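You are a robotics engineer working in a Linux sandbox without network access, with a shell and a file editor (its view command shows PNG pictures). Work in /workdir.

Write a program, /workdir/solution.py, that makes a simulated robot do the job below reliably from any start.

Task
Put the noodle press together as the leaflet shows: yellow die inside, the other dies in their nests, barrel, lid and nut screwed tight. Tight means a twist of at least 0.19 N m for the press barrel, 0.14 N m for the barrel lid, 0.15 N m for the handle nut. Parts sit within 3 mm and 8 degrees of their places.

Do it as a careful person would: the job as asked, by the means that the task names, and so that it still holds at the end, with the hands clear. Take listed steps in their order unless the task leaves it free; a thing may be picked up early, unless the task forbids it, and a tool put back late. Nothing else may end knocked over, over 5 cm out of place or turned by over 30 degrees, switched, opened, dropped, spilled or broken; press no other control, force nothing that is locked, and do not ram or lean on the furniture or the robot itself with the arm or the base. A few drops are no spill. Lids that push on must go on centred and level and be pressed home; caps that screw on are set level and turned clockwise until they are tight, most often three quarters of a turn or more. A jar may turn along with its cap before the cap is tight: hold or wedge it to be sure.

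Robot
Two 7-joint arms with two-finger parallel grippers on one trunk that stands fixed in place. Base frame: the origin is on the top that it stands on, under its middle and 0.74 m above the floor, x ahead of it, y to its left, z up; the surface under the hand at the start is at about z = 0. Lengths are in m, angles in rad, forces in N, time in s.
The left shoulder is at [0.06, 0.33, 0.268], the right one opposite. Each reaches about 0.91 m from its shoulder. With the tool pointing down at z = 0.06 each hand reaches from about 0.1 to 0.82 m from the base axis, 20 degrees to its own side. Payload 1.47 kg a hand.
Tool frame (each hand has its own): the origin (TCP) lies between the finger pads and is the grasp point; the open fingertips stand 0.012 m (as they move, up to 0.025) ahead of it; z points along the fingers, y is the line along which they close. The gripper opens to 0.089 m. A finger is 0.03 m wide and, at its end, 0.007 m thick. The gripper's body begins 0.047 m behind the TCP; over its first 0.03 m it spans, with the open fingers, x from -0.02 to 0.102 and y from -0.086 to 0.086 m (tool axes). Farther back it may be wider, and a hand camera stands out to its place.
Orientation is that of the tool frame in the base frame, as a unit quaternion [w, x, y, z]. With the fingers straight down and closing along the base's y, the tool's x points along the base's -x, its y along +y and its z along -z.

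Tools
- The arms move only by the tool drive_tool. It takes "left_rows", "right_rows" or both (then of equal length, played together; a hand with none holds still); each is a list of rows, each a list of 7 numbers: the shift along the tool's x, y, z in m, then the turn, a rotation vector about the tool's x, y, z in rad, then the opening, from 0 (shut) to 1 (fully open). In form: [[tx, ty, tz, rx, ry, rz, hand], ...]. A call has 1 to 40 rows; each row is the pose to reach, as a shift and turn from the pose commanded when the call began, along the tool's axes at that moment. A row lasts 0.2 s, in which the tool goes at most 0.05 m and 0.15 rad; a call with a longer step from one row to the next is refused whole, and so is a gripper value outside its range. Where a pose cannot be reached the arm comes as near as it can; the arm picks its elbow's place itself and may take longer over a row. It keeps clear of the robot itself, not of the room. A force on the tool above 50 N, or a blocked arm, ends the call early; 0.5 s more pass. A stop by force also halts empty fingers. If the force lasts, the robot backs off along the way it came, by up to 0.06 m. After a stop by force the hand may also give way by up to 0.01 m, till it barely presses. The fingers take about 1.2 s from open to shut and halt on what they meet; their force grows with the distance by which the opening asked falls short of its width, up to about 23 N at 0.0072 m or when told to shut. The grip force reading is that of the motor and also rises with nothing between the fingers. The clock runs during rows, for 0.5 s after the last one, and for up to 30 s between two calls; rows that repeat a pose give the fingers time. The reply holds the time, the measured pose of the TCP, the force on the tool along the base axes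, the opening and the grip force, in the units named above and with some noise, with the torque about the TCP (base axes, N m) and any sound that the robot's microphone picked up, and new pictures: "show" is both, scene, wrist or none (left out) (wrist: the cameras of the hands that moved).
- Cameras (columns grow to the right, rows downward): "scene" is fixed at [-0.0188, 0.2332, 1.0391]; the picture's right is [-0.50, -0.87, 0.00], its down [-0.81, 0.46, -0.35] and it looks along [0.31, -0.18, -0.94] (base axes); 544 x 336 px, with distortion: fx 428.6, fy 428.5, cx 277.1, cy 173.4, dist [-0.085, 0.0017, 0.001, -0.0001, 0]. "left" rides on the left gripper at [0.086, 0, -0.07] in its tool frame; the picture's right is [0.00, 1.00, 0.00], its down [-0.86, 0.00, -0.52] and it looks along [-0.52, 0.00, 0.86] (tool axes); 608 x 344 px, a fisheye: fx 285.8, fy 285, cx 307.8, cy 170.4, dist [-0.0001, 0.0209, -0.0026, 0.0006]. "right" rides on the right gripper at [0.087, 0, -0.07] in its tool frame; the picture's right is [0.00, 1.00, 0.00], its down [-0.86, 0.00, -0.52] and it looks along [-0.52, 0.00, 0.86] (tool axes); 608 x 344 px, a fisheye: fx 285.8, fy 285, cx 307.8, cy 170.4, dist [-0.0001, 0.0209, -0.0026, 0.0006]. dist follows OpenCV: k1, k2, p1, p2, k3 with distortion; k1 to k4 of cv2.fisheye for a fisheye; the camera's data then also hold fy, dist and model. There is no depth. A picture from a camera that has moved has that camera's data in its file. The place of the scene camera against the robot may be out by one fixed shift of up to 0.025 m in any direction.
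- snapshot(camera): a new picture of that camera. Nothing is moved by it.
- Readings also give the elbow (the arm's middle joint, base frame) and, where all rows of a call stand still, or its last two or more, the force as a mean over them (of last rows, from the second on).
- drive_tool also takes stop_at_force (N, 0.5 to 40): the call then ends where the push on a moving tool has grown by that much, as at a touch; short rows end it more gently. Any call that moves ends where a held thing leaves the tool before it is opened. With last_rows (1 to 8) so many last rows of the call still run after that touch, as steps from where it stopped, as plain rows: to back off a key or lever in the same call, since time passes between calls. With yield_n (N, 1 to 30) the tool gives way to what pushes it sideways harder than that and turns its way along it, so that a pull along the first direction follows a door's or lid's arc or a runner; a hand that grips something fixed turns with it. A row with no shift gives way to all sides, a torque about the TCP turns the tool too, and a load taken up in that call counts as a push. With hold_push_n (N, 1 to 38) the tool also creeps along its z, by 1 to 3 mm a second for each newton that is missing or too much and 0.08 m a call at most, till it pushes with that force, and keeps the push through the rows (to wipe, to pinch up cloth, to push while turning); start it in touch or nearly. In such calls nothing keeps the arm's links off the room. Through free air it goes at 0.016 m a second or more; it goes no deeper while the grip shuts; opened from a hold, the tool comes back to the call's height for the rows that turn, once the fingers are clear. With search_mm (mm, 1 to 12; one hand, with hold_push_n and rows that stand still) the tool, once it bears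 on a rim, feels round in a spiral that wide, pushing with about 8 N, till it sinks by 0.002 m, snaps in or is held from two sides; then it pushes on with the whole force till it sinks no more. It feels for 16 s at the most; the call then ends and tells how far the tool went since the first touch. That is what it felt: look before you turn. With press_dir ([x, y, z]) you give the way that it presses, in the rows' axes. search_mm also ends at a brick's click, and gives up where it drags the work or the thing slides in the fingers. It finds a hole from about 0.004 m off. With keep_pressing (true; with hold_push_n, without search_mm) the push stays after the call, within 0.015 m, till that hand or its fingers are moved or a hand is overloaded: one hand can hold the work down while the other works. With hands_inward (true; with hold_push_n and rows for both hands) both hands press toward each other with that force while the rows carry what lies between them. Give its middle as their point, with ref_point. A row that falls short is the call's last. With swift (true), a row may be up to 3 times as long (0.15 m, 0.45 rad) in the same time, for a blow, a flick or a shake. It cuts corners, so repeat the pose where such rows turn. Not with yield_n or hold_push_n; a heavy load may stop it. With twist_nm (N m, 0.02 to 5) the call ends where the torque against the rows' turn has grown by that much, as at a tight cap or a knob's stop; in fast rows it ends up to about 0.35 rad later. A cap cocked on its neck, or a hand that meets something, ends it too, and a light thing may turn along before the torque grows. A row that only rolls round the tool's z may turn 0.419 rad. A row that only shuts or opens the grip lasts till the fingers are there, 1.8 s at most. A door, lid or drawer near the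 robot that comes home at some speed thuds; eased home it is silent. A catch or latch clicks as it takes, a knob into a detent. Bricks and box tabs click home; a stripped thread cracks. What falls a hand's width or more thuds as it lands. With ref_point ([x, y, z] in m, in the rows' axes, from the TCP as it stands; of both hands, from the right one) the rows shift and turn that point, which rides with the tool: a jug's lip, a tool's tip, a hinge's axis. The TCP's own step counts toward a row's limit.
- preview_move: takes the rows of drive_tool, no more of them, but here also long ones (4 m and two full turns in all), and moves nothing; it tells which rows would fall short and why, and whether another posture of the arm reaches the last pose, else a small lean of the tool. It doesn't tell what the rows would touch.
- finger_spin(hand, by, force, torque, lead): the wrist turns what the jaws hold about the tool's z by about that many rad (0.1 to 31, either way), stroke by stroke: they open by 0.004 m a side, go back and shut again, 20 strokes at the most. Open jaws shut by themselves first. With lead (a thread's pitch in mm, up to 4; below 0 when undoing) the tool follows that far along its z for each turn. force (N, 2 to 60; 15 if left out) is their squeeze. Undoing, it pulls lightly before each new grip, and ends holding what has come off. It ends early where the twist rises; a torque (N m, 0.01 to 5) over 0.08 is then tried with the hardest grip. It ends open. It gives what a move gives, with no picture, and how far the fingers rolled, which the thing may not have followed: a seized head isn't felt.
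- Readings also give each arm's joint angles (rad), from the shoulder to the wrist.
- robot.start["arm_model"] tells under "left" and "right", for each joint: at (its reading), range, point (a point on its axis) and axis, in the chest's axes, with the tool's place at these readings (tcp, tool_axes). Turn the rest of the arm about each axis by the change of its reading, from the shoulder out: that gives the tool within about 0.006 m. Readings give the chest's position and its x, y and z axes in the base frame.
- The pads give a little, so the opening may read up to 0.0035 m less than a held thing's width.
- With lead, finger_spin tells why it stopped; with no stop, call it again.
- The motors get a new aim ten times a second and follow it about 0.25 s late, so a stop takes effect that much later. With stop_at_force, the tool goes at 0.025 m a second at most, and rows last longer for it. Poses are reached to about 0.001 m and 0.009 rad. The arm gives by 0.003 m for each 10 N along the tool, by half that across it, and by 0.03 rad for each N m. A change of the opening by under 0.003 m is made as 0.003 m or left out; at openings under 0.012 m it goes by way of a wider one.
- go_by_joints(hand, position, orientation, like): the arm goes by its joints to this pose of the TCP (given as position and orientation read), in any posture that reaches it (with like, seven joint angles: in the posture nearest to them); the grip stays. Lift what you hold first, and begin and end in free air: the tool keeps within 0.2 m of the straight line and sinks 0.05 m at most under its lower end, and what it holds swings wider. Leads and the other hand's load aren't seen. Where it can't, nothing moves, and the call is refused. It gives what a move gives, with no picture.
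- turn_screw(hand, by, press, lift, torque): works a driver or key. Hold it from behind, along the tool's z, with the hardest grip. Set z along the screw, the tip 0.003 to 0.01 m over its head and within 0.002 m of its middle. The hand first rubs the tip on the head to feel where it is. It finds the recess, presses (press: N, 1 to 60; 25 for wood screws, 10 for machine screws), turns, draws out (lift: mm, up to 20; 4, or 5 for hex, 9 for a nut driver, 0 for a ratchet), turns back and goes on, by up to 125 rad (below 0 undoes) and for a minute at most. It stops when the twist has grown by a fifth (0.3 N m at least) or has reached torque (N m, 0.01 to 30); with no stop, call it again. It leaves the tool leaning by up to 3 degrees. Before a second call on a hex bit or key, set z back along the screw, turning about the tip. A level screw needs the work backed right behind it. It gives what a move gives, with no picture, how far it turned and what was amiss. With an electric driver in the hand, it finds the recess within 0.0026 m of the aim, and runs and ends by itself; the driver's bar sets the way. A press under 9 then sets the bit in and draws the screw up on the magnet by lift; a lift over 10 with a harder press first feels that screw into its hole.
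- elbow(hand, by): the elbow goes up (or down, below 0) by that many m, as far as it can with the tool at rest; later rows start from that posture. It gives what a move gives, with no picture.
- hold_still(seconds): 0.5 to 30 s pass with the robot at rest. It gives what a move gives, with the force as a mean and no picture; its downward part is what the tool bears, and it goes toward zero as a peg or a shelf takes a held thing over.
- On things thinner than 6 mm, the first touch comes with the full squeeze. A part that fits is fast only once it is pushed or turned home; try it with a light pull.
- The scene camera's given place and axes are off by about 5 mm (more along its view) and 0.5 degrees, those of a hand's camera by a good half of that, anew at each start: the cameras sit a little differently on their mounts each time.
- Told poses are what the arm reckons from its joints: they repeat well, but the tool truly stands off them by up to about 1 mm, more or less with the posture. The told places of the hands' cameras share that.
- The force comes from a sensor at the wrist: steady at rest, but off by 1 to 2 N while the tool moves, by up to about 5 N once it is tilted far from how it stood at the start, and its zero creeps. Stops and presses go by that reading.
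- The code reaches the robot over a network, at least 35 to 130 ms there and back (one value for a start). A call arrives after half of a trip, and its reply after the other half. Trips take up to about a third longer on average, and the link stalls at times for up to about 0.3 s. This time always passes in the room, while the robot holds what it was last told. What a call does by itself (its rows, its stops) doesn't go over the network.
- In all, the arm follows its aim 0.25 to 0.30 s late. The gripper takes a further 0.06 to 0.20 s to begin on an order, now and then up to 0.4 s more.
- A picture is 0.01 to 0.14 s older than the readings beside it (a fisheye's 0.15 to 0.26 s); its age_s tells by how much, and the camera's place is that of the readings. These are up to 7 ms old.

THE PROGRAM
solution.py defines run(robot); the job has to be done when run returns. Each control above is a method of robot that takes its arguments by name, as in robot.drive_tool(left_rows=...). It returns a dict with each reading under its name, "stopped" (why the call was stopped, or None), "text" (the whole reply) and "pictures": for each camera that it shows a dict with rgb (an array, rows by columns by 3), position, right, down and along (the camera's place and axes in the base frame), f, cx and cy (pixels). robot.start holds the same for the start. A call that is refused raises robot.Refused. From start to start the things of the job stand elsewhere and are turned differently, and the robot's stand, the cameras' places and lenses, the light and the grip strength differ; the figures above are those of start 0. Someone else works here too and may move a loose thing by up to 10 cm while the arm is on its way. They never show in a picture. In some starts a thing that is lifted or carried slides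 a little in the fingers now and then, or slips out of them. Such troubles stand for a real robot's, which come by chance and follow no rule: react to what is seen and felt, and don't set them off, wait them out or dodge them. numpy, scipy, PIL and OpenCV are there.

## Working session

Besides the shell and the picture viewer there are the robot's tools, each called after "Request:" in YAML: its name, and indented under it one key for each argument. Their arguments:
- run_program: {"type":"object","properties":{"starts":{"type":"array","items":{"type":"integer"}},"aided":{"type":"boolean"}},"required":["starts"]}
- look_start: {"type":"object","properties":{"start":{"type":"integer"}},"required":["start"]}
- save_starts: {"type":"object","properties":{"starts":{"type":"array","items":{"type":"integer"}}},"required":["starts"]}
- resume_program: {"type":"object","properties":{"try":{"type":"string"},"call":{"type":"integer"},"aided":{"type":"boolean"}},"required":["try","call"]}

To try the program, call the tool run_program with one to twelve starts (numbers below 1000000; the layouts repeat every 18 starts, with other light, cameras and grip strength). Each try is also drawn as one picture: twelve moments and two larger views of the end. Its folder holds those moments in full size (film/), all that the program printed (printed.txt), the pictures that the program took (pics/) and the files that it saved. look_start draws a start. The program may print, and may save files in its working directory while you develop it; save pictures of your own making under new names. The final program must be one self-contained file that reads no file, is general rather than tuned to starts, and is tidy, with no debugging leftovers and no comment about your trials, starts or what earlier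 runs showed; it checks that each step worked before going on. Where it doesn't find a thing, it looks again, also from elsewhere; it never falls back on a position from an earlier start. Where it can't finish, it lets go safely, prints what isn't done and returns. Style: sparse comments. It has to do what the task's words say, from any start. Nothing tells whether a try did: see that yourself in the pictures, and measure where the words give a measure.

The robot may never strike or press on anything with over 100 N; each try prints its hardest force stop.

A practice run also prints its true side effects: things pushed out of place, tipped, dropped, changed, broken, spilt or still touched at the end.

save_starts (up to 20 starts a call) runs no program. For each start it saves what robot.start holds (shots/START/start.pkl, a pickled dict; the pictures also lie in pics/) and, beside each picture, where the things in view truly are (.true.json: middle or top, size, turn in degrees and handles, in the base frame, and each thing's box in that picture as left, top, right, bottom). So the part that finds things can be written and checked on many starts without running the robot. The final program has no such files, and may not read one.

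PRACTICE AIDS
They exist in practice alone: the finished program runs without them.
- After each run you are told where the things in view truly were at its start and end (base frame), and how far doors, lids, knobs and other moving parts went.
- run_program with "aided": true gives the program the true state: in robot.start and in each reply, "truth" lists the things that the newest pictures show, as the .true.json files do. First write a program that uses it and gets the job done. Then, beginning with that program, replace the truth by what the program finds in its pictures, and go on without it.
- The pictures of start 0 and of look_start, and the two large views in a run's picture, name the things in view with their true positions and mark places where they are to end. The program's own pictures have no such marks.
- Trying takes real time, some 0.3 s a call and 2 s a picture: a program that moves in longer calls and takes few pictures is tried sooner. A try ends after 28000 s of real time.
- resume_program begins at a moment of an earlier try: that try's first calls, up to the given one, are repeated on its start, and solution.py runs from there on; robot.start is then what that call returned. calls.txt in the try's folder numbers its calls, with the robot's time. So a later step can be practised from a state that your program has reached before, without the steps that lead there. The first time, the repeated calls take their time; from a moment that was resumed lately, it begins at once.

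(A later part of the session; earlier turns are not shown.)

```bash
cd /workdir; cat src/c_vision.py src/c_wfind.py
```

```text
# ---------------------------------------------------------------- seeing

WOOD = np.float32([1.21, 1, 0.71])
TO_TONE = np.float32([[1 / 3, 1, 0], [1 / 3, -1, 1], [1 / 3, 0, -1]])


def sample(image, uv):
    flat = np.asarray(uv, np.float32).reshape(-1, 2)
    grid = np.resize(flat, (len(flat) // 1024 + 1, 1024, 2))
    values = cv2.remap(image, grid, None, cv2.INTER_LINEAR, borderMode=cv2.BORDER_CONSTANT)
    return values.reshape(grid.size // 2, -1)[:len(flat)].reshape(uv.shape[:-1] + image.shape[2:])


def edge_field(image, floor):
    """Direction of the colour edges as a doubled angle, of length near 1 where they stand above `floor`."""
    gx, gy = (cv2.Sobel(image, cv2.CV_32F, k, 1 - k, scale=1 / 8) for k in (1, 0))
    xx, yy, xy = (cv2.GaussianBlur((a * b).sum(2), (0, 0), 0.8) for a, b in ((gx, gx), (gy, gy), (gx, gy)))
    return np.dstack([xx - yy, 2 * xy]) / (xx + yy + np.float32(floor) ** 2)[..., None]


def balanced(image, mask):
    """The picture, divided by the colour that the table has in it."""
    pixels = image[mask > 0][::7] + 1
    tint = WOOD * np.median(pixels)
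    for _ in range(2):
        like = norm((np.log(pixels / tint) @ TO_TONE)[:, 1:]) < 0.13
        if like.sum() > 500:
            tint = np.median(pixels[like], 0)
    return image / tint


class View:
    """A picture of a hand's fisheye camera. `mount` corrects the camera's told pose; its views share it."""

    def __init__(self, picture, mount, tool, width, robot_balls):
        self.mount, self.told = mount, pose(*picture["position"])
        self.told[:3, :3] = np.array([picture["right"], picture["down"], picture["along"]]).T
        self.focal, self.centre = np.array([picture["f"], picture["fy"]]), np.array([picture["cx"], picture["cy"]])
        self.bend = np.r_[picture["dist"][::-1], 1]
        image = cv2.GaussianBlur(np.asarray(picture["rgb"], np.float32), (0, 0), 0.6)
        self.open = self.unhidden(image.shape[:2], tool, width, robot_balls)
        self.image = balanced(image, self.open)
        grain = norm(np.diff(self.image, axis=0))[self.open[1:] > 0]
        self.floor = max(2.2 * np.median(grain), 0.02)

    @property
    def frame(self):
        return self.told @ self.mount

    @property
    def eye(self):
        return self.frame[:3, 3]

    def project(self, points):
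        local = (points - self.eye) @ self.frame[:3, :3]
        side = np.hypot(local[..., 0], local[..., 1]) + 1e-12
        angle = np.minimum(np.arctan2(side, local[..., 2]), 1.7)
        return local[..., :2] * (angle * np.polyval(self.bend, angle ** 2) / side)[..., None] * self.focal + self.centre

    def unhidden(self, size, tool, width, robot_balls):
        """1 where neither the lens's rim nor the robot is in the way."""
        mask = np.zeros(size, np.uint8)
        cv2.circle(mask, self.centre.astype(int), int(1.06 * self.focal[0]), 1, -1)
        mask[:3] = mask[-3:] = mask[:, :3] = mask[:, -3:] = 0
        margin = 0.001 if self.mount[:3, 3].any() else 0.004
        link = box(12, (500 * width - 4, 500 * width + 55), (-62, 1000 * reach_of_tips(width) - 55))
        for solid in placed(finger_shape(width) + [link, link.moved(pose(yaw=PI))], tool):
            corners = np.array(list(itertools.product((-1, 0, 1), repeat=3))) * (solid.half + margin)
            cv2.fillConvexPoly(mask, cv2.convexHull(self.project(carry(solid.frame, corners)).astype(np.int32)), 0)
        for ball in robot_balls:
            ray = ball[:3] - self.eye
            if ray @ self.frame[:3, 2] > 0.3 * norm(ray) > 0.4 * ball[3]:
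                a = np.cross(ray, (0.01, 0.02, 1))
                a, b = a / norm(a), np.cross(ray, a) / norm(ray) / norm(a)
                rim = ball[:3] + ball[3] * (np.outer(np.cos(turns(16)), a) + np.outer(np.sin(turns(16)), b))
                cv2.fillPoly(mask, [self.project(rim).astype(np.int32)], 0)
        return mask.astype(np.float32)

    def sees(self, points):
        return sample(self.open, self.project(points)) > 0.9


def hidden(solids, points, eye, skin=3e-4):
    """Whether a solid lies between each point and the eye."""
    covered = np.zeros(len(points), bool)
    for solid in solids:
        start = (points - solid.frame[:3, 3]) @ solid.frame[:3, :3]
        ray = (eye - points) @ solid.frame[:3, :3] + 1e-12

        def circle(radius):
            square = (ray[:, :2] ** 2).sum(1)
            middle = -(start[:, :2] * ray[:, :2]).sum(1) / square
            half = np.sqrt(np.maximum(middle ** 2 - ((start[:, :2] ** 2).sum(1) - radius ** 2) / square, 0))
            return middle - half, middle + half

        bounds = np.sort([(sign * (solid.half - skin) - start) / ray for sign in (-1, 1)], 0)
        if solid.radius:
            bounds[:, :, 0] = bounds[:, :, 1] = circle(solid.radius - skin)
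        enter, leave = np.maximum(bounds[0].max(1), 0), np.minimum(bounds[1].min(1), 1)
        if solid.bore:
            inner = circle(solid.bore + skin)
            leave = np.where((inner[0] <= enter) & (leave <= inner[1]), -1, leave)
        covered |= enter < leave
    return covered


def outline(solids, eye, angle):
    """Points and directions along the edges and silhouettes that the eye can see, about `angle` apart."""
    points, directions = [], []
    for solid in solids:
        half, lines, arcs = solid.half, [], []
        spacing = angle * norm(solid.frame[:3, 3] - eye)
        if solid.radius:
            local = carry(inverse(solid.frame), eye[None])[0]
            graze = np.arccos(min(solid.radius / (norm(local[:2]) + 1e-9), 1))
            facing = np.arctan2(local[1], local[0])
            for side in facing + np.array([-graze, graze] if graze else []):
                lines.append((solid.radius * np.array([np.cos(side), np.sin(side), 0]), 2))
            for radius, z in itertools.product({solid.radius, solid.bore} - {0}, (-half[2], half[2])):
                a = facing + turns(int(2 * PI * radius / spacing) + 4)
                arcs.append((np.c_[radius * np.cos(a), radius * np.sin(a), z + 0 * a], np.c_[-np.sin(a), np.cos(a), 0 * a]))
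        else:
            lines = [(np.roll((0, a, b), k) * half, k) for k in range(3) for a in (-1, 1) for b in (-1, 1)]
        for middle, k in lines:
            count = round(2 * half[k] / spacing)
            along = ((np.arange(count) + 0.5) / max(count, 1) * 2 - 1) * half[k]
            arcs.append((middle + np.outer(along, np.eye(3)[k]), np.tile(np.eye(3)[k], (count, 1))))
        points += [carry(solid.frame, p) for p, _ in arcs]
        directions += [d @ solid.frame[:3, :3].T for _, d in arcs]
    points, directions = np.vstack(points), np.vstack(directions)
    seen = ~hidden(solids, points, eye)
    return points[seen], directions[seen]


def trace(view, solids, blockers, pixels=3.0):
    """The visible outline: its points, and their places and normals in the picture."""
    points, directions = outline(solids, view.eye, pixels / view.focal[0])
    seen = view.sees(points) & ~hidden(blockers, points, view.eye)
    points, directions = points[seen], directions[seen]
    uv = view.project(points)
    tangent = view.project(points + 1e-4 * directions) - uv
    return points, uv, tangent[:, ::-1] * (1, -1) / (norm(tangent)[:, None] + 1e-12)


def levers(view, shape, T, blockers, axes):
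    """Places and normals of the outline, and how far it moves along them with a step of the shape or of the camera."""
    points, uv, normals = trace(view, placed(shape, T), blockers)
    pull = np.stack([((view.project(points + 1e-5 * axis) - uv) * normals).sum(1) for axis in np.eye(3)], 1) / 1e-5
    R = view.frame[:3, :3]
    return uv, normals, np.c_[pull @ axes, np.cross(points - T[:3, 3], pull) @ axes, -pull @ R, np.cross(view.eye - points, pull) @ R]


def stepped(T, step, axes):
    return shifted(from_vector(np.r_[0, 0, 0, axes @ step[3:6]]) @ shifted(T, -T[:3, 3]), T[:3, 3] + axes @ step[:3])


def edges_along(view, uv, normals, reach):
    """At every half pixel along each normal: the offset, the slope of the colour, and up to 1 where an edge lies."""
    offsets = np.arange(-2 * reach - 3, 2 * reach + 4) / 2
    along = normals[:, ::-1] * (1, -1)
    profile = sum(sample(view.image, (uv + k * along)[:, None] + offsets[:, None] * normals[:, None]) for k in (-1, 0, 1)) / 3
    slope = norm(profile[:, 2:] - profile[:, :-2])
    before, here, after = slope[:, :-2], slope[:, 1:-1], slope[:, 2:]
    fine = np.clip(0.25 * (after - before) / np.maximum(2 * here - before - after, 1e-9), -0.25, 0.25)
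    return offsets[2:-2] + fine, here, here ** 2 / (here ** 2 + (2 * view.floor) ** 2) * ((here >= before) & (here > after))


def fit(shape, T, views, leeway, blockers=(), axes=np.eye(3), reaches=(3, 2, 1.5), mount=None):
    """Move a shape onto the edges near it in the views; gives its pose and the share of its outline that shows as edges.
    `leeway` is the likely error of its shift and turn along `axes`. Given the views' `mount`, that is corrected too."""
    spread = np.r_[leeway, (0,) * 6 if mount is None else (0.003,) * 3 + (0.006,) * 3] + 1e-9
    total, support = np.zeros(12), 0.0
    for reach in reaches:
        rows = []
        for view in views:
            uv, normals, J = levers(view, shape, T, blockers, axes)
            offsets, slope, edges = edges_along(view, uv, normals, reach)
            best = np.arange(len(uv)), (edges * slope ** 0.25 * np.exp(-(offsets / reach) ** 2)).argmax(1)
            rows.append((J, offsets[best], edges[best]))
        J, offset, weight = map(np.concatenate, zip(*rows))
        if len(J) < 10:
            return T, 0.0
        step = np.zeros(12)
        for scale in np.linspace(0.7, 0.3, 5) * reach:
            trust = weight / (1 + ((offset - J @ step) / scale) ** 2) ** 2 / 4
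            step = np.linalg.solve((J.T * trust) @ J + np.diag(spread ** -2.0), J.T @ (trust * offset) - total / spread ** 2)
        support = np.mean(weight * np.exp(-0.5 * (offset - J @ step) ** 2 / 0.8 ** 2))
        total += step
        T = stepped(T, step, axes)
        if mount is not None:
            mount[:] = mount @ from_vector(step[6:])
    return T, support


SCATTER = np.random.default_rng(0).normal(size=(3000, 6)) * np.linspace(0.2, 1.4, 3000)[:, None]


def hunt(shape, T, views, leeway, blockers, axes, count):
    """The `count` poses, among many within the leeway, that put most of the outline onto edges."""
    steps, hits, moves = SCATTER * leeway, [], []
    for view in views:
        uv, normals, J = levers(view, shape, T, blockers, axes)
        if len(uv):
            edges = cv2.GaussianBlur(np.float32(edges_along(view, uv, normals, 30)[2]), (0, 1), 2)
            moves.append(np.float32(J[:, :6] @ steps.T))
            hits.append(np.take_along_axis(edges, np.clip(2 * moves[-1] + 61.5, 0, 122).astype(int), 1))
    if not hits:
        return [T]
    merit, moves, poses = np.vstack(hits).mean(0), np.vstack(moves)[::5], []
    for _ in range(count):
        best = merit.argmax()
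        poses.append(stepped(T, steps[best], axes))
        merit[np.mean((moves - moves[:, best, None]) ** 2, 0) < 4] = 0
    return poses


def best_fit(shape, guesses, views, leeway, blockers=(), axes=np.eye(3)):
    """Like fit, from the best of the poses round the guesses. The turn about z, which few edges may tell, has a hunt of its own."""
    starts = [start for T in guesses for start in hunt(shape, T, views, leeway, blockers, axes, 1 + 3 // len(guesses))]
    fits = [fit(shape, T, views, leeway, blockers, axes, (3, 2)) for T in starts]
    T = max(fits, key=lambda result: result[1])[0]
    T = hunt(shape, T, views, np.r_[np.zeros(5), leeway[5]], blockers, axes, 1)[0]
    return fit(shape, T, views, leeway, blockers, axes, (2, 1.5))


# ---------------------------------------------------------------- finding things on the table

CELL = 0.0025
ON_TABLE = (0.004, 0.004, 0, 0, 0, 0.1)


class Look:
    """How a thing that lies at `rest` shows from above. Its section at `height` repeats after a turn of `period`;
    `variants` are poses that only its whole outline tells apart. A tone is the log of brightness, red / green and
    green / blue against the table's, each with its spread; `usual` is the score of a plain sighting."""

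    def __init__(self, name, usual, height, tone, period=0.0, variants=(np.eye(4),), rest=np.eye(4), section=None):
        self.name, self.usual, self.height, self.tone, self.variants, self.rest = name, usual, height, tone, variants, rest
        self.shape = placed(SHAPES[name], rest)
        inside, outside = section or (self.shape, [])
        reach = norm(balls_of(inside + outside)[:, :2]).max() + 0.012 if period else 0.03
        self.yaws = -np.arange(0, period, 0.002 / reach + 0.025) if period else [0.0]
        count = 3 * int(reach / CELL) + 16
        steps = np.arange(-count, count + 1) * CELL / 3
        points = np.dstack(np.meshgrid(steps, steps, height - 0.004)).reshape(-1, 3)
        mask, around = (np.float32(hidden(solids, points, np.array([0, 0, 50.0]))).reshape(len(steps), -1)
                        for solids in (inside, outside))
        if not outside:
            around = cv2.dilate(mask, cv2.getStructuringElement(cv2.MORPH_ELLIPSE, (25, 25))) - mask
        self.masks = np.dstack([mask, around])

    def templates(self, yaw):
        size = len(self.masks)
        turned = cv2.warpAffine(self.masks, cv2.getRotationMatrix2D((size // 2,) * 2, -np.degrees(yaw), 1), (size, size))
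        inside, around = cv2.resize(turned, (size // 3,) * 2, interpolation=cv2.INTER_AREA).transpose(2, 0, 1)
        edges = edge_field(np.dstack([inside] * 3), 0.5)
        return inside / inside.sum() - around / around.sum(), edges / norm(edges).sum()


GREY, DARK = [(-0.15, 0.08), (-0.24, 0.1)], [(-0.95, 0.45), (-0.14, 0.1), (-0.22, 0.15)]
RED, TABLE = [(-0.55, 0.6), (0.46, 0.18), (-0.03, 0.15)], [(0, 0.6), (0, 0.07), (0, 0.1)]
LEAFLET_FOOT = [box(210, (-95, -65), (0, 1))], [box(210, (-110, -95), (0, 1))] + [box(x, (-100, -65), (0, 1)) for x in ((-300, -215), (215, 300))]
LOOKS = [
    Look("leaflet", 0.4, 0, [(0.3, 0.5), (-0.12, 0.1), (-0.2, 0.1)], PI, section=LEAFLET_FOOT),
    Look("stand", 0.27, 0.01, [(-0.6, 0.6), (0.62, 0.25), (-0.18, 0.15)], PI, [pose(), pose(yaw=PI)]),
    Look("green die", 0.4, 0.01, [(-0.3, 0.6), (-0.64, 0.25), (0.2, 0.25)]),
    Look("orange die", 0.4, 0.01, [(-0.2, 0.6), (0.39, 0.13), (0.33, 0.25)]),
    Look("blue die", 0.4, 0.01, [(-0.2, 0.6), (-0.55, 0.2), (-0.68, 0.2)]),
    Look("yellow die", 0.4, 0.01, [(-0.1, 0.6), (0.05, 0.12), (0.8, 0.35)]),
    Look("gasket", 0.25, 0.018, RED, rest=pose(z=0.014)),
    Look("plunger", 0.45, 0.01, [(0.25, 0.4), *GREY]),
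    Look("buffer ring", 0.45, 0.01, DARK),
    Look("nut", 0.55, 0.018, DARK),
    Look("lid", 0.45, 0.018, [(0.1, 0.7), *GREY]),
    Look("holder", 0.28, 0.03, [(0, 0.7), (-0.11, 0.08), (-0.18, 0.1)], variants=[pose(yaw=a) for a in turns(16)[:8]]),
    Look("barrel", 0.33, 0.03, [(0.1, 0.7), *GREY], PI, [pose(), pose(yaw=PI)], pose(-0.04, 0, 0.0274, pitch=PI / 2)),
    Look("handle", 0.42, 0.018, [(-0.3, 0.4), (0.14, 0.07), (0.14, 0.1)], PI),
]
HANDLED_LOOKS = [
    Look("gasket", 0.3, 0.01, RED),
    Look("barrel", 0.3, 0.08, [(0.1, 0.7), *GREY], variants=[pose(), pose(z=0.08, roll=PI)]),
]


def sharpness(view, points):
    """How much of the picture a level patch at each point takes."""
    ray = view.eye - points
    return view.sees(points) * np.maximum(ray[..., 2], 0) / norm(ray) ** 3


def best_views(views, point, count=4):
    around = point + 0.02 * np.array([(1, 0, 0), (0, 1, 0), (-1, 0, 0), (0, -1, 0), (0, 0, 0)])
    merits = np.array([sharpness(view, around).mean() for view in views])
    return [views[k] for k in np.argsort(-merits)[:count] if merits[k] > 0.2 * merits.max()]


def printed(T, views):
    """Near 1 where the views agree on print in the plane of a leaflet at T."""
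    face = carry(T @ BOARD, np.dstack(np.meshgrid(np.arange(-0.2, 0.2, 0.004), np.arange(0.01, 0.29, 0.004), 0.0)))
    marks = []
    for view in views:
        grey = sample(view.image, view.project(face)).mean(2)
        mark = cv2.GaussianBlur(grey, (0, 0), 1.5) - cv2.GaussianBlur(grey, (0, 0), 5)
        marks.append(mark * cv2.erode(np.uint8(view.sees(face)), np.ones((9, 9))))
    return np.clip(np.mean(np.sum(marks, 0) ** 2 - np.sum(np.square(marks), 0)) / 0.03, 0, 1)


class Plan:
    """The views, laid onto level planes round a centre."""

    def __init__(self, views, looks, centre, half):
        self.views, self.looks, self.layers = views, looks, {}
        self.grid = np.dstack(np.meshgrid(*(np.arange(c - h, c + h, CELL) for c, h in zip(centre, half)), 0.0))

    def layer(self, height):
        """At this height: how well each place is seen, how like the table and each look it is, and its edges."""
        if height not in self.layers:
            tones = {"table": TABLE, **{look: look.tone for look in self.looks if look.height == height}}
            points, total, edges, likeness = self.grid + (0, 0, height), 0.1, 0, dict.fromkeys(tones, 0)
            for view in self.views:
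                merit = cv2.erode(np.float32(sharpness(view, points)), np.ones((3, 3)))
                image = sample(view.image, view.project(points))
                total += merit
                edges += merit[..., None] * edge_field(image, view.floor * np.sqrt(merit + 1) * CELL * view.focal[0])
                seen = np.log((image + 0.1) / 1.1) @ TO_TONE
                for key, tone in tones.items():
                    middle, spread = np.float32(tone).T
                    likeness[key] += merit * np.exp((seen - middle) ** 2 @ (-0.5 / spread ** 2))
            self.layers = {height: (1 - 0.1 / total, {key: like / total for key, like in likeness.items()}, edges / total[..., None])}
        return self.layers[height]

    def proposals(self, look, taken, count):
        """The likeliest poses on the table and off the solids `taken`, and how well the colour stands out at each."""
        seen, likenesses, edges = self.layer(look.height)
        likeness, window = likenesses[look], (len(look.masks) // 3 + 12,) * 2
        on_table = cv2.blur(likenesses["table"], window) > 0.33 * cv2.blur(seen, window)
        best = np.full((3,) + likeness.shape, -1.0, np.float32)
        for yaw in look.yaws:
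            patch, rim = look.templates(yaw)
            colour, *lines = (cv2.filter2D(image, -1, template, borderType=cv2.BORDER_CONSTANT) for image, template
                              in ((likeness, patch), (edges[..., 0], rim[..., 0]), (edges[..., 1], rim[..., 1])))
            merit = colour + sum(lines)
            better = merit > best[0]
            best[0][better], best[1][better], best[2][better] = merit[better], colour[better], yaw
        peaks = (best[0] == cv2.dilate(best[0], np.ones((13, 13)))) & (best[1] > 0.04) & (on_table | (look.name == "leaflet"))
        found = np.c_[best[:, peaks].T, self.grid[peaks]]
        found = found[distance(taken, found[:, 3:] + (0, 0, 0.005)) > 0.008]
        return [(pose(x, y, 0, yaw), colour) for _, colour, yaw, x, y, _ in found[np.argsort(-found[:, 0])[:count]]]

    def find(self, names, taken):
        """The poses of those of the named things that show well enough; no two share a place."""
        places, best = [], {}
        for look in sorted(self.looks, key=lambda look: look.height):
            for T, colour in self.proposals(look, taken, 4):
                views = best_views(self.views, T[:3, 3] + (0, 0, look.height))
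                if not views:
                    continue
                T, support = best_fit(look.shape, [T @ variant for variant in look.variants], views, ON_TABLE, taken)
                if look.name == "leaflet":
                    support *= printed(T, self.views)
                places.append(T[:3, 3])
                key = names.index(look.name), np.argmax(norm(places - T[:3, 3]) < 0.035)
                sighting = support * np.sqrt(colour) / look.usual, T @ look.rest
                best[key] = max(sighting, best.get(key, sighting), key=lambda s: s[0])
        scores = np.zeros((len(names), len(places)))
        for key, (score, _) in best.items():
            scores[key] = score * (score > 0.55)
        return {names[i]: best[i, j][1] for i, j in zip(*linear_sum_assignment(-scores)) if scores[i, j]}
```

```bash
cd /workdir; cat src/d_rig.py src/e_scene.py
```

```text
# ---------------------------------------------------------------- moving

class Slipped(Trouble):
    """What the hand held has left it."""


class NoWay(Trouble):
    """No free way was found; nothing has moved."""


class Refusal(Trouble):
    """The robot turned a call down."""


TRAVEL_HEIGHT, SELF_ROOM = 0.15, 0.028


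class Spot:
    """A pose for one hand. `way` has the postures there and at `back` from it, between which the hand goes straight;
    `park` is the posture in which the other arm is to wait."""

    def __init__(self, hand, goal, back, way, park, cost, index):
        self.hand, self.goal, self.back, self.way, self.park, self.cost, self.index = hand, goal, back, way, park, cost, index


class Rig:
    """The robot, what is known of the things round it, and collision-free moves among them."""

    def __init__(self, robot):
        self.robot, self.state = robot, robot.start
        chest = np.array(self.state["chest position"])
        self.arms = {hand: Arm(self.state["arm_model"][hand], chest) for hand in HANDS}
        self.parks = {hand: self.joints(hand)[None] for hand in HANDS}
        self.mounts = {hand: np.eye(4) for hand in HANDS}
        self.aim = {hand: self.tool(hand) for hand in HANDS}
        self.opening = {hand: self.width(hand) for hand in HANDS}
        self.held, self.way_out = dict.fromkeys(HANDS), dict.fromkeys(HANDS)
        self.things, self.walls = {}, []
        self.wariness, self.whim = SELF_ROOM, 0.0

    def tool(self, hand):
        T = pose(*self.state[hand + "_position"])
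        T[:3, :3] = Rotation.from_quat(np.roll(self.state[hand + "_orientation"], -1)).as_matrix()
        return T

    def joints(self, hand):
        return np.array(self.state[hand + "_joint angles"])

    def width(self, hand):
        return min(self.state[hand + "_grip_width"], MAX_WIDTH)

    def solids(self, ignore=()):
        return [s for name, T in self.things.items() if name not in ignore for s in placed(SHAPES[name], T)]

    def load(self, hand):
        return load_of(self.width(hand), *self.held[hand] or ())

    def body(self, hand, q=None, load=None):
        """Spheres of an arm, for the other one to keep off; the fingers may come close."""
        q, load = self.joints(hand) if q is None else q, self.load(hand) if load is None else load
        load = load - np.outer(load[:, 2] > -0.035, (0, 0, 0, self.wariness))
        return np.concatenate(self.arms[hand].balls(np.atleast_2d(q), load), 1).reshape(-1, 4)

    def view(self, hand):
        """The hand's picture in the last reply."""
        own, far = (self.arms[h].balls(self.joints(h)[None], hand_balls(self.width(h))) for h in (hand, other(hand)))
        balls = np.vstack([np.concatenate(own[:2] + far, 1)[0], MAST, *(arm.column for arm in self.arms.values())])
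        return View(self.state["pictures"][hand], self.mounts[hand], self.tool(hand), self.width(hand), balls)

    def look(self, hand):
        self.drive(hand, np.zeros((1, 6)), show="wrist")
        return self.view(hand)

    def clearance(self, hand, q, load, solids, others):
        """The least room between this arm and the table, the solids, the other spheres and itself."""
        upper, fore, end = self.arms[hand].balls(q, load)
        balls = np.concatenate([upper, fore, end], 1)
        table = balls[..., 2] + np.where(balls[..., 3] < 0.013, 0.02, -0.004)
        gap = (np.minimum(distance(solids + self.walls, balls[..., :3]), table) - balls[..., 3]).min(1)
        moving = balls[:, upper.shape[1]:]
        own = np.min([ball_gap(end, upper), ball_gap(end[:, 5:], fore[:, :-2]), ball_gap(moving, self.arms[hand].column),
                      ball_gap(moving, self.arms[other(hand)].column), ball_gap(balls, others), ball_gap(balls, MAST) + 0.02], 0)
        return np.minimum(gap, 2 * (own - self.wariness))

    def spots(self, hand, goals, back, load, ignore=(), costs=0.0, others=None, sweep=0.0):
        """The goals that this hand can reach along -back, and roll on from by `sweep`, with nothing in the way; the best first."""
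        arm, goals = self.arms[hand], np.array(goals)
        backs = np.broadcast_to(back, (len(goals), 3))
        park = self.park_for(other(hand), goals[:, :3, 3].mean(0)) if others is None else None
        others = self.body(other(hand), park) if others is None else others
        solids = self.solids(ignore)
        costs = costs + self.whim * arm.random.random(len(goals))
        tries = 5 + min(300 // len(goals), 80)
        q, there = arm.postures(goals, tries)
        index = np.repeat(np.arange(len(goals)), tries)
        room, slack, first = np.full(len(q), np.inf), np.full(len(q), np.inf), q
        for share in np.linspace(0, 1, 4):
            keep = there & (room > 0) & (np.minimum(slack, arm.slack(q)) > 0.1)
            q, first, index, room, slack = q[keep], first[keep], index[keep], room[keep], slack[keep]
            if not len(q):
                return []
            q, there = arm.follow(shifted(goals[index], share * backs[index]), q, 6)
            for roll in np.linspace(0, sweep, 5) if sweep and not share else [0]:
                rolled = q + np.r_[np.zeros(6), roll * arm.roll_sense]
                slack = np.minimum(slack, arm.slack(rolled))
                room = np.minimum(room, self.clearance(hand, rolled, load, solids, others))
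        cost = (costs[index] + 3 * np.exp(-room / 0.004) + np.exp(-room / 0.02) + 2 * np.exp(-slack / 0.2)
                + 0.15 * q[:, 2] ** 2 + 0.25 * q[:, 4] ** 2 + 0.5 * np.maximum(1.2 - q[:, 3], 0))
        return [Spot(hand, goals[index[k]], backs[index[k]], np.array([first[k], q[k]]), park, cost[k], index[k])
                for k in np.argsort(cost) if there[k] and room[k] > 0 and slack[k] > 0.1]

    def route(self, hand, goal):
        """Postures from here to the goal posture, with free straight joint moves between them."""
        arm, load, others = self.arms[hand], self.load(hand), self.body(other(hand))
        solids = self.solids()
        ends = np.array([self.joints(hand), goal])
        tools = arm.forward(ends)[0]
        end_room = self.clearance(hand, ends, load, solids, others)

        def lowest(T):
            return (carry(T, load[:, :3])[..., 2] - load[:, 3]).min(1)

        def free(q):
            T = arm.forward(q)[0]
            away = T[:, None, :3, 3] - tools[:, :3, 3]
            needed = np.minimum((end_room + 0.3 * norm(away)).min(1), room) - 0.002
            height = np.minimum((lowest(tools) + norm(away[..., :2])).min(1), TRAVEL_HEIGHT) - 0.01
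            return (self.clearance(hand, q, load, solids, others) > needed) & (lowest(T) > height)

        def joined(a, b):
            return free(np.linspace(a, b, int(np.abs((a - b) * (1, 1, 1, 1, 0.6, 0.6, 0.3)).max() / 0.03) + 2)).all()

        nodes = ends
        for count, room in ((0, 0.035), (40, 0.035), (60, 0.018), (150, 0.012)):
            nodes = np.vstack([nodes, arm.waypoints(ends, count)])
            path = shortest_path(nodes[free(nodes) | (np.arange(len(nodes)) < 2)], joined)
            if path:
                return path
        raise NoWay(f"no free way for the {hand} arm")

    def call(self, method, **arguments):
        try:
            self.state = getattr(self.robot, method)(**arguments)
        except self.robot.Refused as refusal:
            raise Refusal(str(refusal)) from refusal
        for hand in HANDS:
            if self.held[hand] and self.width(hand) < self.opening[hand] + 0.002:
                name, self.held[hand] = self.held[hand][0], None
                self.aim[hand] = self.tool(hand)
                self.things[name] = pose(*self.aim[hand][:2, 3])
                raise Slipped(f"the {name} slipped out")
        return self.state["stopped"]

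    def travel(self, hand, goal):
        """Go to a posture through free air, in legs short enough to stay on the planned way."""
        self.withdraw(hand)
        path = self.route(hand, goal)
        for a, b in zip(path, path[1:]):
            legs = int(np.ceil(np.abs((a - b) * (1, 1, 1, 1, 0.7, 0.7, 0.2)).max() / 0.7 - 0.01))
            for q in np.linspace(a, b, legs + 1)[1:]:
                stopped = self.leg(hand, q)
                planned, reached = self.arms[hand].forward(np.array([q, self.joints(hand)]))[1]
                if stopped or norm(planned - reached).max() > 0.06:
                    raise Trouble(f"the {hand} arm left its way ({stopped})")

    def leg(self, hand, q):
        way = self.arms[hand].forward(np.linspace(self.joints(hand), q, 41)[1:])[0]
        quaternion = np.roll(Rotation.from_matrix(way[-1, :3, :3]).as_quat(), 1)
        try:
            stopped = self.call("go_by_joints", hand=hand, position=way[-1, :3, 3].tolist(),
                                orientation=quaternion.tolist(), like=q.tolist())
        except Refusal:
            # Joint moves keep wider of the robot than rows do.
            for part in (way[:20], way[20:]):
                stopped = self.drive(hand, [to_vector(T) for T in inverse(self.aim[hand]) @ part])
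                if stopped:
                    break
            return stopped
        self.aim[hand] = self.tool(hand) if stopped else way[-1]
        return stopped

    def drive(self, hand, steps, **options):
        """Play (shift, turn) steps, given from the commanded pose."""
        rows = [[*map(float, step), self.opening[hand] / MAX_WIDTH] for step in steps]
        stopped = self.call("drive_tool", **{hand + "_rows": rows}, **options)
        astray = stopped or "hold_push_n" in options
        self.aim[hand] = self.tool(hand) if astray else self.aim[hand] @ from_vector(steps[-1])
        return stopped

    def line(self, hand, goal, step=0.03, touch=None):
        """Go straight to the goal; with `touch` (N), tell whether a touch ended the move."""
        options = {"stop_at_force": touch} if touch else {}
        for allowed in (1, 2):
            move = to_vector(inverse(self.aim[hand]) @ goal)
            count = min(int(max(norm(move[:3]) / step, norm(move[3:]) / 0.12)) + 1, 40)
            stopped = self.drive(hand, np.linspace(0, 1, count + 1)[1:, None] * move, **options)
            if stopped and not touch:
                break
            miss = to_vector(inverse(self.tool(hand)) @ goal)
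            if stopped or norm(miss[:3]) < 0.002 * allowed and norm(miss[3:]) < 0.02 * allowed:
                return bool(stopped)
            self.aim[hand] = self.tool(hand)
        raise Trouble(f"the {hand} hand fell short ({stopped})")

    def jaws(self, hand, width):
        self.opening[hand] = float(np.clip(width, 0, MAX_WIDTH))
        self.drive(hand, np.zeros((1, 6)))
        return self.width(hand)

    def go(self, spot):
        hand, idle = spot.hand, other(spot.hand)
        self.withdraw(hand)
        parked = np.abs(self.parks[idle] - self.joints(idle))[:, :6].max(1).min() < 0.15
        if spot.park is not None and not (parked and ball_gap(self.body(hand, spot.way), self.body(idle)) > 0.09):
            try:
                self.park(idle, spot.park)
            except NoWay:
                self.park(hand)
                self.park(idle, spot.park)
        self.travel(hand, spot.way[1])
        self.way_out[hand] = spot.goal[:3, 3] + spot.back

    def withdraw(self, hand):
        """Back straight out to where the last approach began."""
        point, self.way_out[hand] = self.way_out[hand], None
        if point is not None and norm(point - self.aim[hand][:3, 3]) > 0.003:
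            self.line(hand, shifted(self.aim[hand], point - self.aim[hand][:3, 3]))

    def choose_parks(self):
        """Each arm waits folded, out to its own side and off the wall."""
        for hand, arm in self.arms.items():
            bearings = np.radians([77, 95, 115, 135, 155, 172]) * np.sign(arm.base[1])
            q = np.vstack([arm.folded(bearings, radius, 0.38, 0) for radius in (0.3, 0.45)])
            room = self.clearance(hand, q, hand_balls(MAX_WIDTH), self.solids(), MAST)
            self.parks[hand] = q[room >= min(room.max(), 0.04)]

    def park_for(self, hand, point):
        """The first waiting posture that keeps well off the air over a point."""
        air = np.array([(*point[:2], z, 0) for z in np.arange(0.1, 0.6, 0.05)])
        gaps = ball_gap(np.concatenate(self.arms[hand].balls(self.parks[hand], self.load(hand)), 1), air)
        return self.parks[hand][np.argmax(np.minimum(gaps, 0.2))]

    def park(self, hand, posture=None):
        posture = self.parks[hand][0] if posture is None else posture
        if np.abs(self.joints(hand) - posture)[:6].max() > 0.15:
            self.travel(hand, posture)


def other(hand):
    return HANDS[hand == "left"]


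def shortest_path(stops, joined):
    """From the first of the postures to the second, over pairs that are `joined`; that is tried only when needed."""
    length = norm((stops[:, None] - stops) * (1, 1, 0.7, 0.7, 0.5, 0.5, 0.2)) + 0.1
    if len(stops) > 20:
        length = length ** 2
    tried = set()
    for _ in range(200):
        before = dijkstra(length, indices=0, return_predecessors=True)[1]
        if before[1] < 0:
            break
        path = [1]
        while path[0]:
            path.insert(0, before[path[0]])
        for a, b in set(zip(path, path[1:])) - tried:
            if not joined(stops[a], stops[b]):
                length[a, b] = length[b, a] = np.inf
                break
            tried.add((a, b))
        else:
            for k in range(len(path) - 2, 0, -1):
                if joined(stops[path[k - 1]], stops[path[k + 1]]):
                    del path[k]
            return list(stops[path])
    return None


def load_of(width, name=None, grip=None):
    """Spheres of a hand and of the thing that it holds at the pose `grip`."""
    return np.vstack([hand_balls(width)] + ([balls_of(placed(SHAPES[name], grip))] if name else []))


# ---------------------------------------------------------------- knowing where things are

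WHOLE_TABLE = (0.33, 0), (0.6, 0.9)


class Scene(Rig):
    """A rig that looks for the things and keeps track of them."""

    def __init__(self, robot):
        super().__init__(robot)
        self.press, self.handled, self.spread = ["stand"], set(), None

    def find(self, names, views, region=WHOLE_TABLE):
        """Note where the named things are in these views; gives those not seen."""
        beneath = ["rest"] * ("gasket" in names)
        looks = [look for look in LOOKS + HANDLED_LOOKS if look.name in names and (look in LOOKS or look.name in self.handled)]
        found = Plan(views, looks, *region).find(names, self.solids(names + beneath) + self.walls)
        self.things.update(found)
        if "gasket" in found and found["gasket"][2, 3] > 0.01:
            x, y = found["gasket"][:2, 3]
            rest = best_fit(SHAPES["rest"], [pose(x, y, 0, yaw) for yaw in turns(32)[:16]], best_views(views, np.array([x, y, 0.01])),
                            ON_TABLE, self.solids(["rest"]))[0]
            self.things.update(rest=rest, gasket=aligned(found["gasket"], rest, 0))
        return [name for name in names if name not in found]

    def views_from(self, stations, hands=HANDS):
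        """A picture from each station that an arm can reach; a station is a list of tool poses, any of which will do."""
        best = {}
        for hand in hands:
            for spot in self.spots(hand, np.concatenate(stations), np.zeros(3), self.load(hand)):
                station = spot.index // len(stations[0])
                best[station] = min(spot, best.get(station, spot), key=lambda s: s.cost)
        views = []
        for hand in hands:
            for station in sorted(k for k in best if best[k].hand == hand):
                try:
                    self.go(best[station])
                    views.append(self.look(hand))
                except Trouble as trouble:
                    print("a viewpoint was left out:", trouble)
        return views

    def views_round(self, point, heights, hands=HANDS):
        """Pictures of one place, from as many sides as there are heights."""
        return self.views_from([[downward((*point[:2], z), side + turn) for turn in (0, -0.4, 0.4)]
                                for side, z in zip(turns(len(heights)), heights)], hands)

    def views_of_table(self, rows):
        """Pictures from rows (distance before the leaflet, places along the table, heading, lean)."""
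        return self.views_from([[self.things["leaflet"] @ downward((along, -before - shift, 0.33), heading, lean) for shift in (0, -0.05, 0.05)]
                                for before, places, heading, lean in rows for along in places])

    def note_wall(self, views):
        """The leaflet stands with its back to the wall."""
        self.walls = []
        if self.find(["leaflet"], views):
            return False
        self.walls = placed(BEHIND_LEAFLET, self.things["leaflet"])
        self.choose_parks()
        return True

    def find_wall(self):
        """Until the wall is known, the hands only rise, draw in and turn on the spot."""
        views = [self.view(hand) for hand in HANDS]
        for turn in (0, 0.7, -1.4):
            for hand in HANDS:
                self.jaws(hand, 0)
                tool = self.aim[hand]
                inward = self.arms[hand].base - tool[:2, 3]
                shift = np.r_[inward * max(1 - 0.36 / norm(inward), 0), max(0.36 - tool[2, 3], 0)]
                self.line(hand, shifted(tool, shift) @ pose(yaw=turn))
                views.append(self.look(hand))
            if self.note_wall(views):
                return views
        raise Trouble("the leaflet is not to be seen")

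    def calibrate(self):
        """Correct each camera's mount from pictures of the stand; gives those pictures."""
        views = []
        for hand in HANDS[::-1]:
            own = self.views_round(self.things["stand"][:3, 3], (0.18, 0.25, 0.18, 0.25), [hand])
            if len(own) > 1:
                fit(SHAPES["stand"], self.things["stand"], own, (0.01, 0.01, 0.0005, 0.002, 0.002, 0.05),
                    reaches=(8, 5, 3, 2, 1.5), mount=self.mounts[hand])
            views += own
        if views:
            self.things["stand"] = fit(SHAPES["stand"], self.things["stand"], views, ON_TABLE)[0]
        return views

    def sweeps(self):
        """Pictures of the whole table, then of its borders."""
        places = np.array([-0.42, -0.14, 0.14, 0.42])
        yield self.views_of_table([(0.3, places, 0, 0.35), (0.3, places[::-1], PI, 0.35), (0.3, (-0.2, 0.2), -PI / 2, 0.2)])
        yield self.views_of_table([(0.15, 1.4 * places, PI / 2, 0.3), (0.5, 1.4 * places[::-1], -PI / 2, 0.4), (0.7, places, 0, 0.4)])

    def survey(self, names):
        views = self.find_wall()
        for more in self.sweeps():
            views += more
            if "stand" not in self.things and not self.find(["stand"], views):
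                views += self.calibrate()
                self.things["leaflet"] = fit(SHAPES["leaflet"], self.things["leaflet"], views, ON_TABLE)[0]
            if "stand" in self.things and not self.find([name for name in names if name not in self.things], views):
                break
        if "stand" not in self.things:
            raise Trouble("the stand is not to be seen")
        self.spread = Delaunay([T[:2, 3] for T in self.things.values()] + [arm.base for arm in self.arms.values()])

    def search(self, name):
        """Look for a thing round where it was, and then everywhere."""
        loose = [n for n in self.things if n not in (name, "leaflet", "rest", *self.press)]
        if name in self.things:
            last = self.things[name][:3, 3]
            near = [n for n in loose if norm(self.things[n][:2, 3] - last[:2]) < 0.2]
            if name not in self.find([name] + near, self.views_round(last, (0.27, 0.27, 0.27)), (last[:2], (0.3, 0.3))):
                return
        views = []
        for more in self.sweeps():
            views += more
            if name not in self.find([name] + loose, views):
                return
        raise Trouble(f"the {name} is not to be seen")

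    def free_places(self, name, near, radius):
        """Points on the table with room for a thing, the nearest first."""
        points = np.dstack(np.meshgrid(np.arange(0.16, 0.6, 0.03), np.arange(-0.6, 0.6, 0.03), 0.005)).reshape(-1, 3)
        room = distance(self.solids([name]) + self.walls, points) - radius
        reach = np.min([norm(points[:, :2] - arm.base) for arm in self.arms.values()], 0)
        cost = norm(points - near) + 0.4 * np.exp(-room / 0.04) + 2 * np.maximum(0.33 - reach, 0)
        usable = (room > 0.02) & (reach > 0.22) & (self.spread.find_simplex(points[:, :2]) >= 0)
        places = []
        for point in points[usable][np.argsort(cost[usable])]:
            if all(norm(point[:2] - place) > 0.08 for place in places):
                places.append(point[:2])
        return places
```

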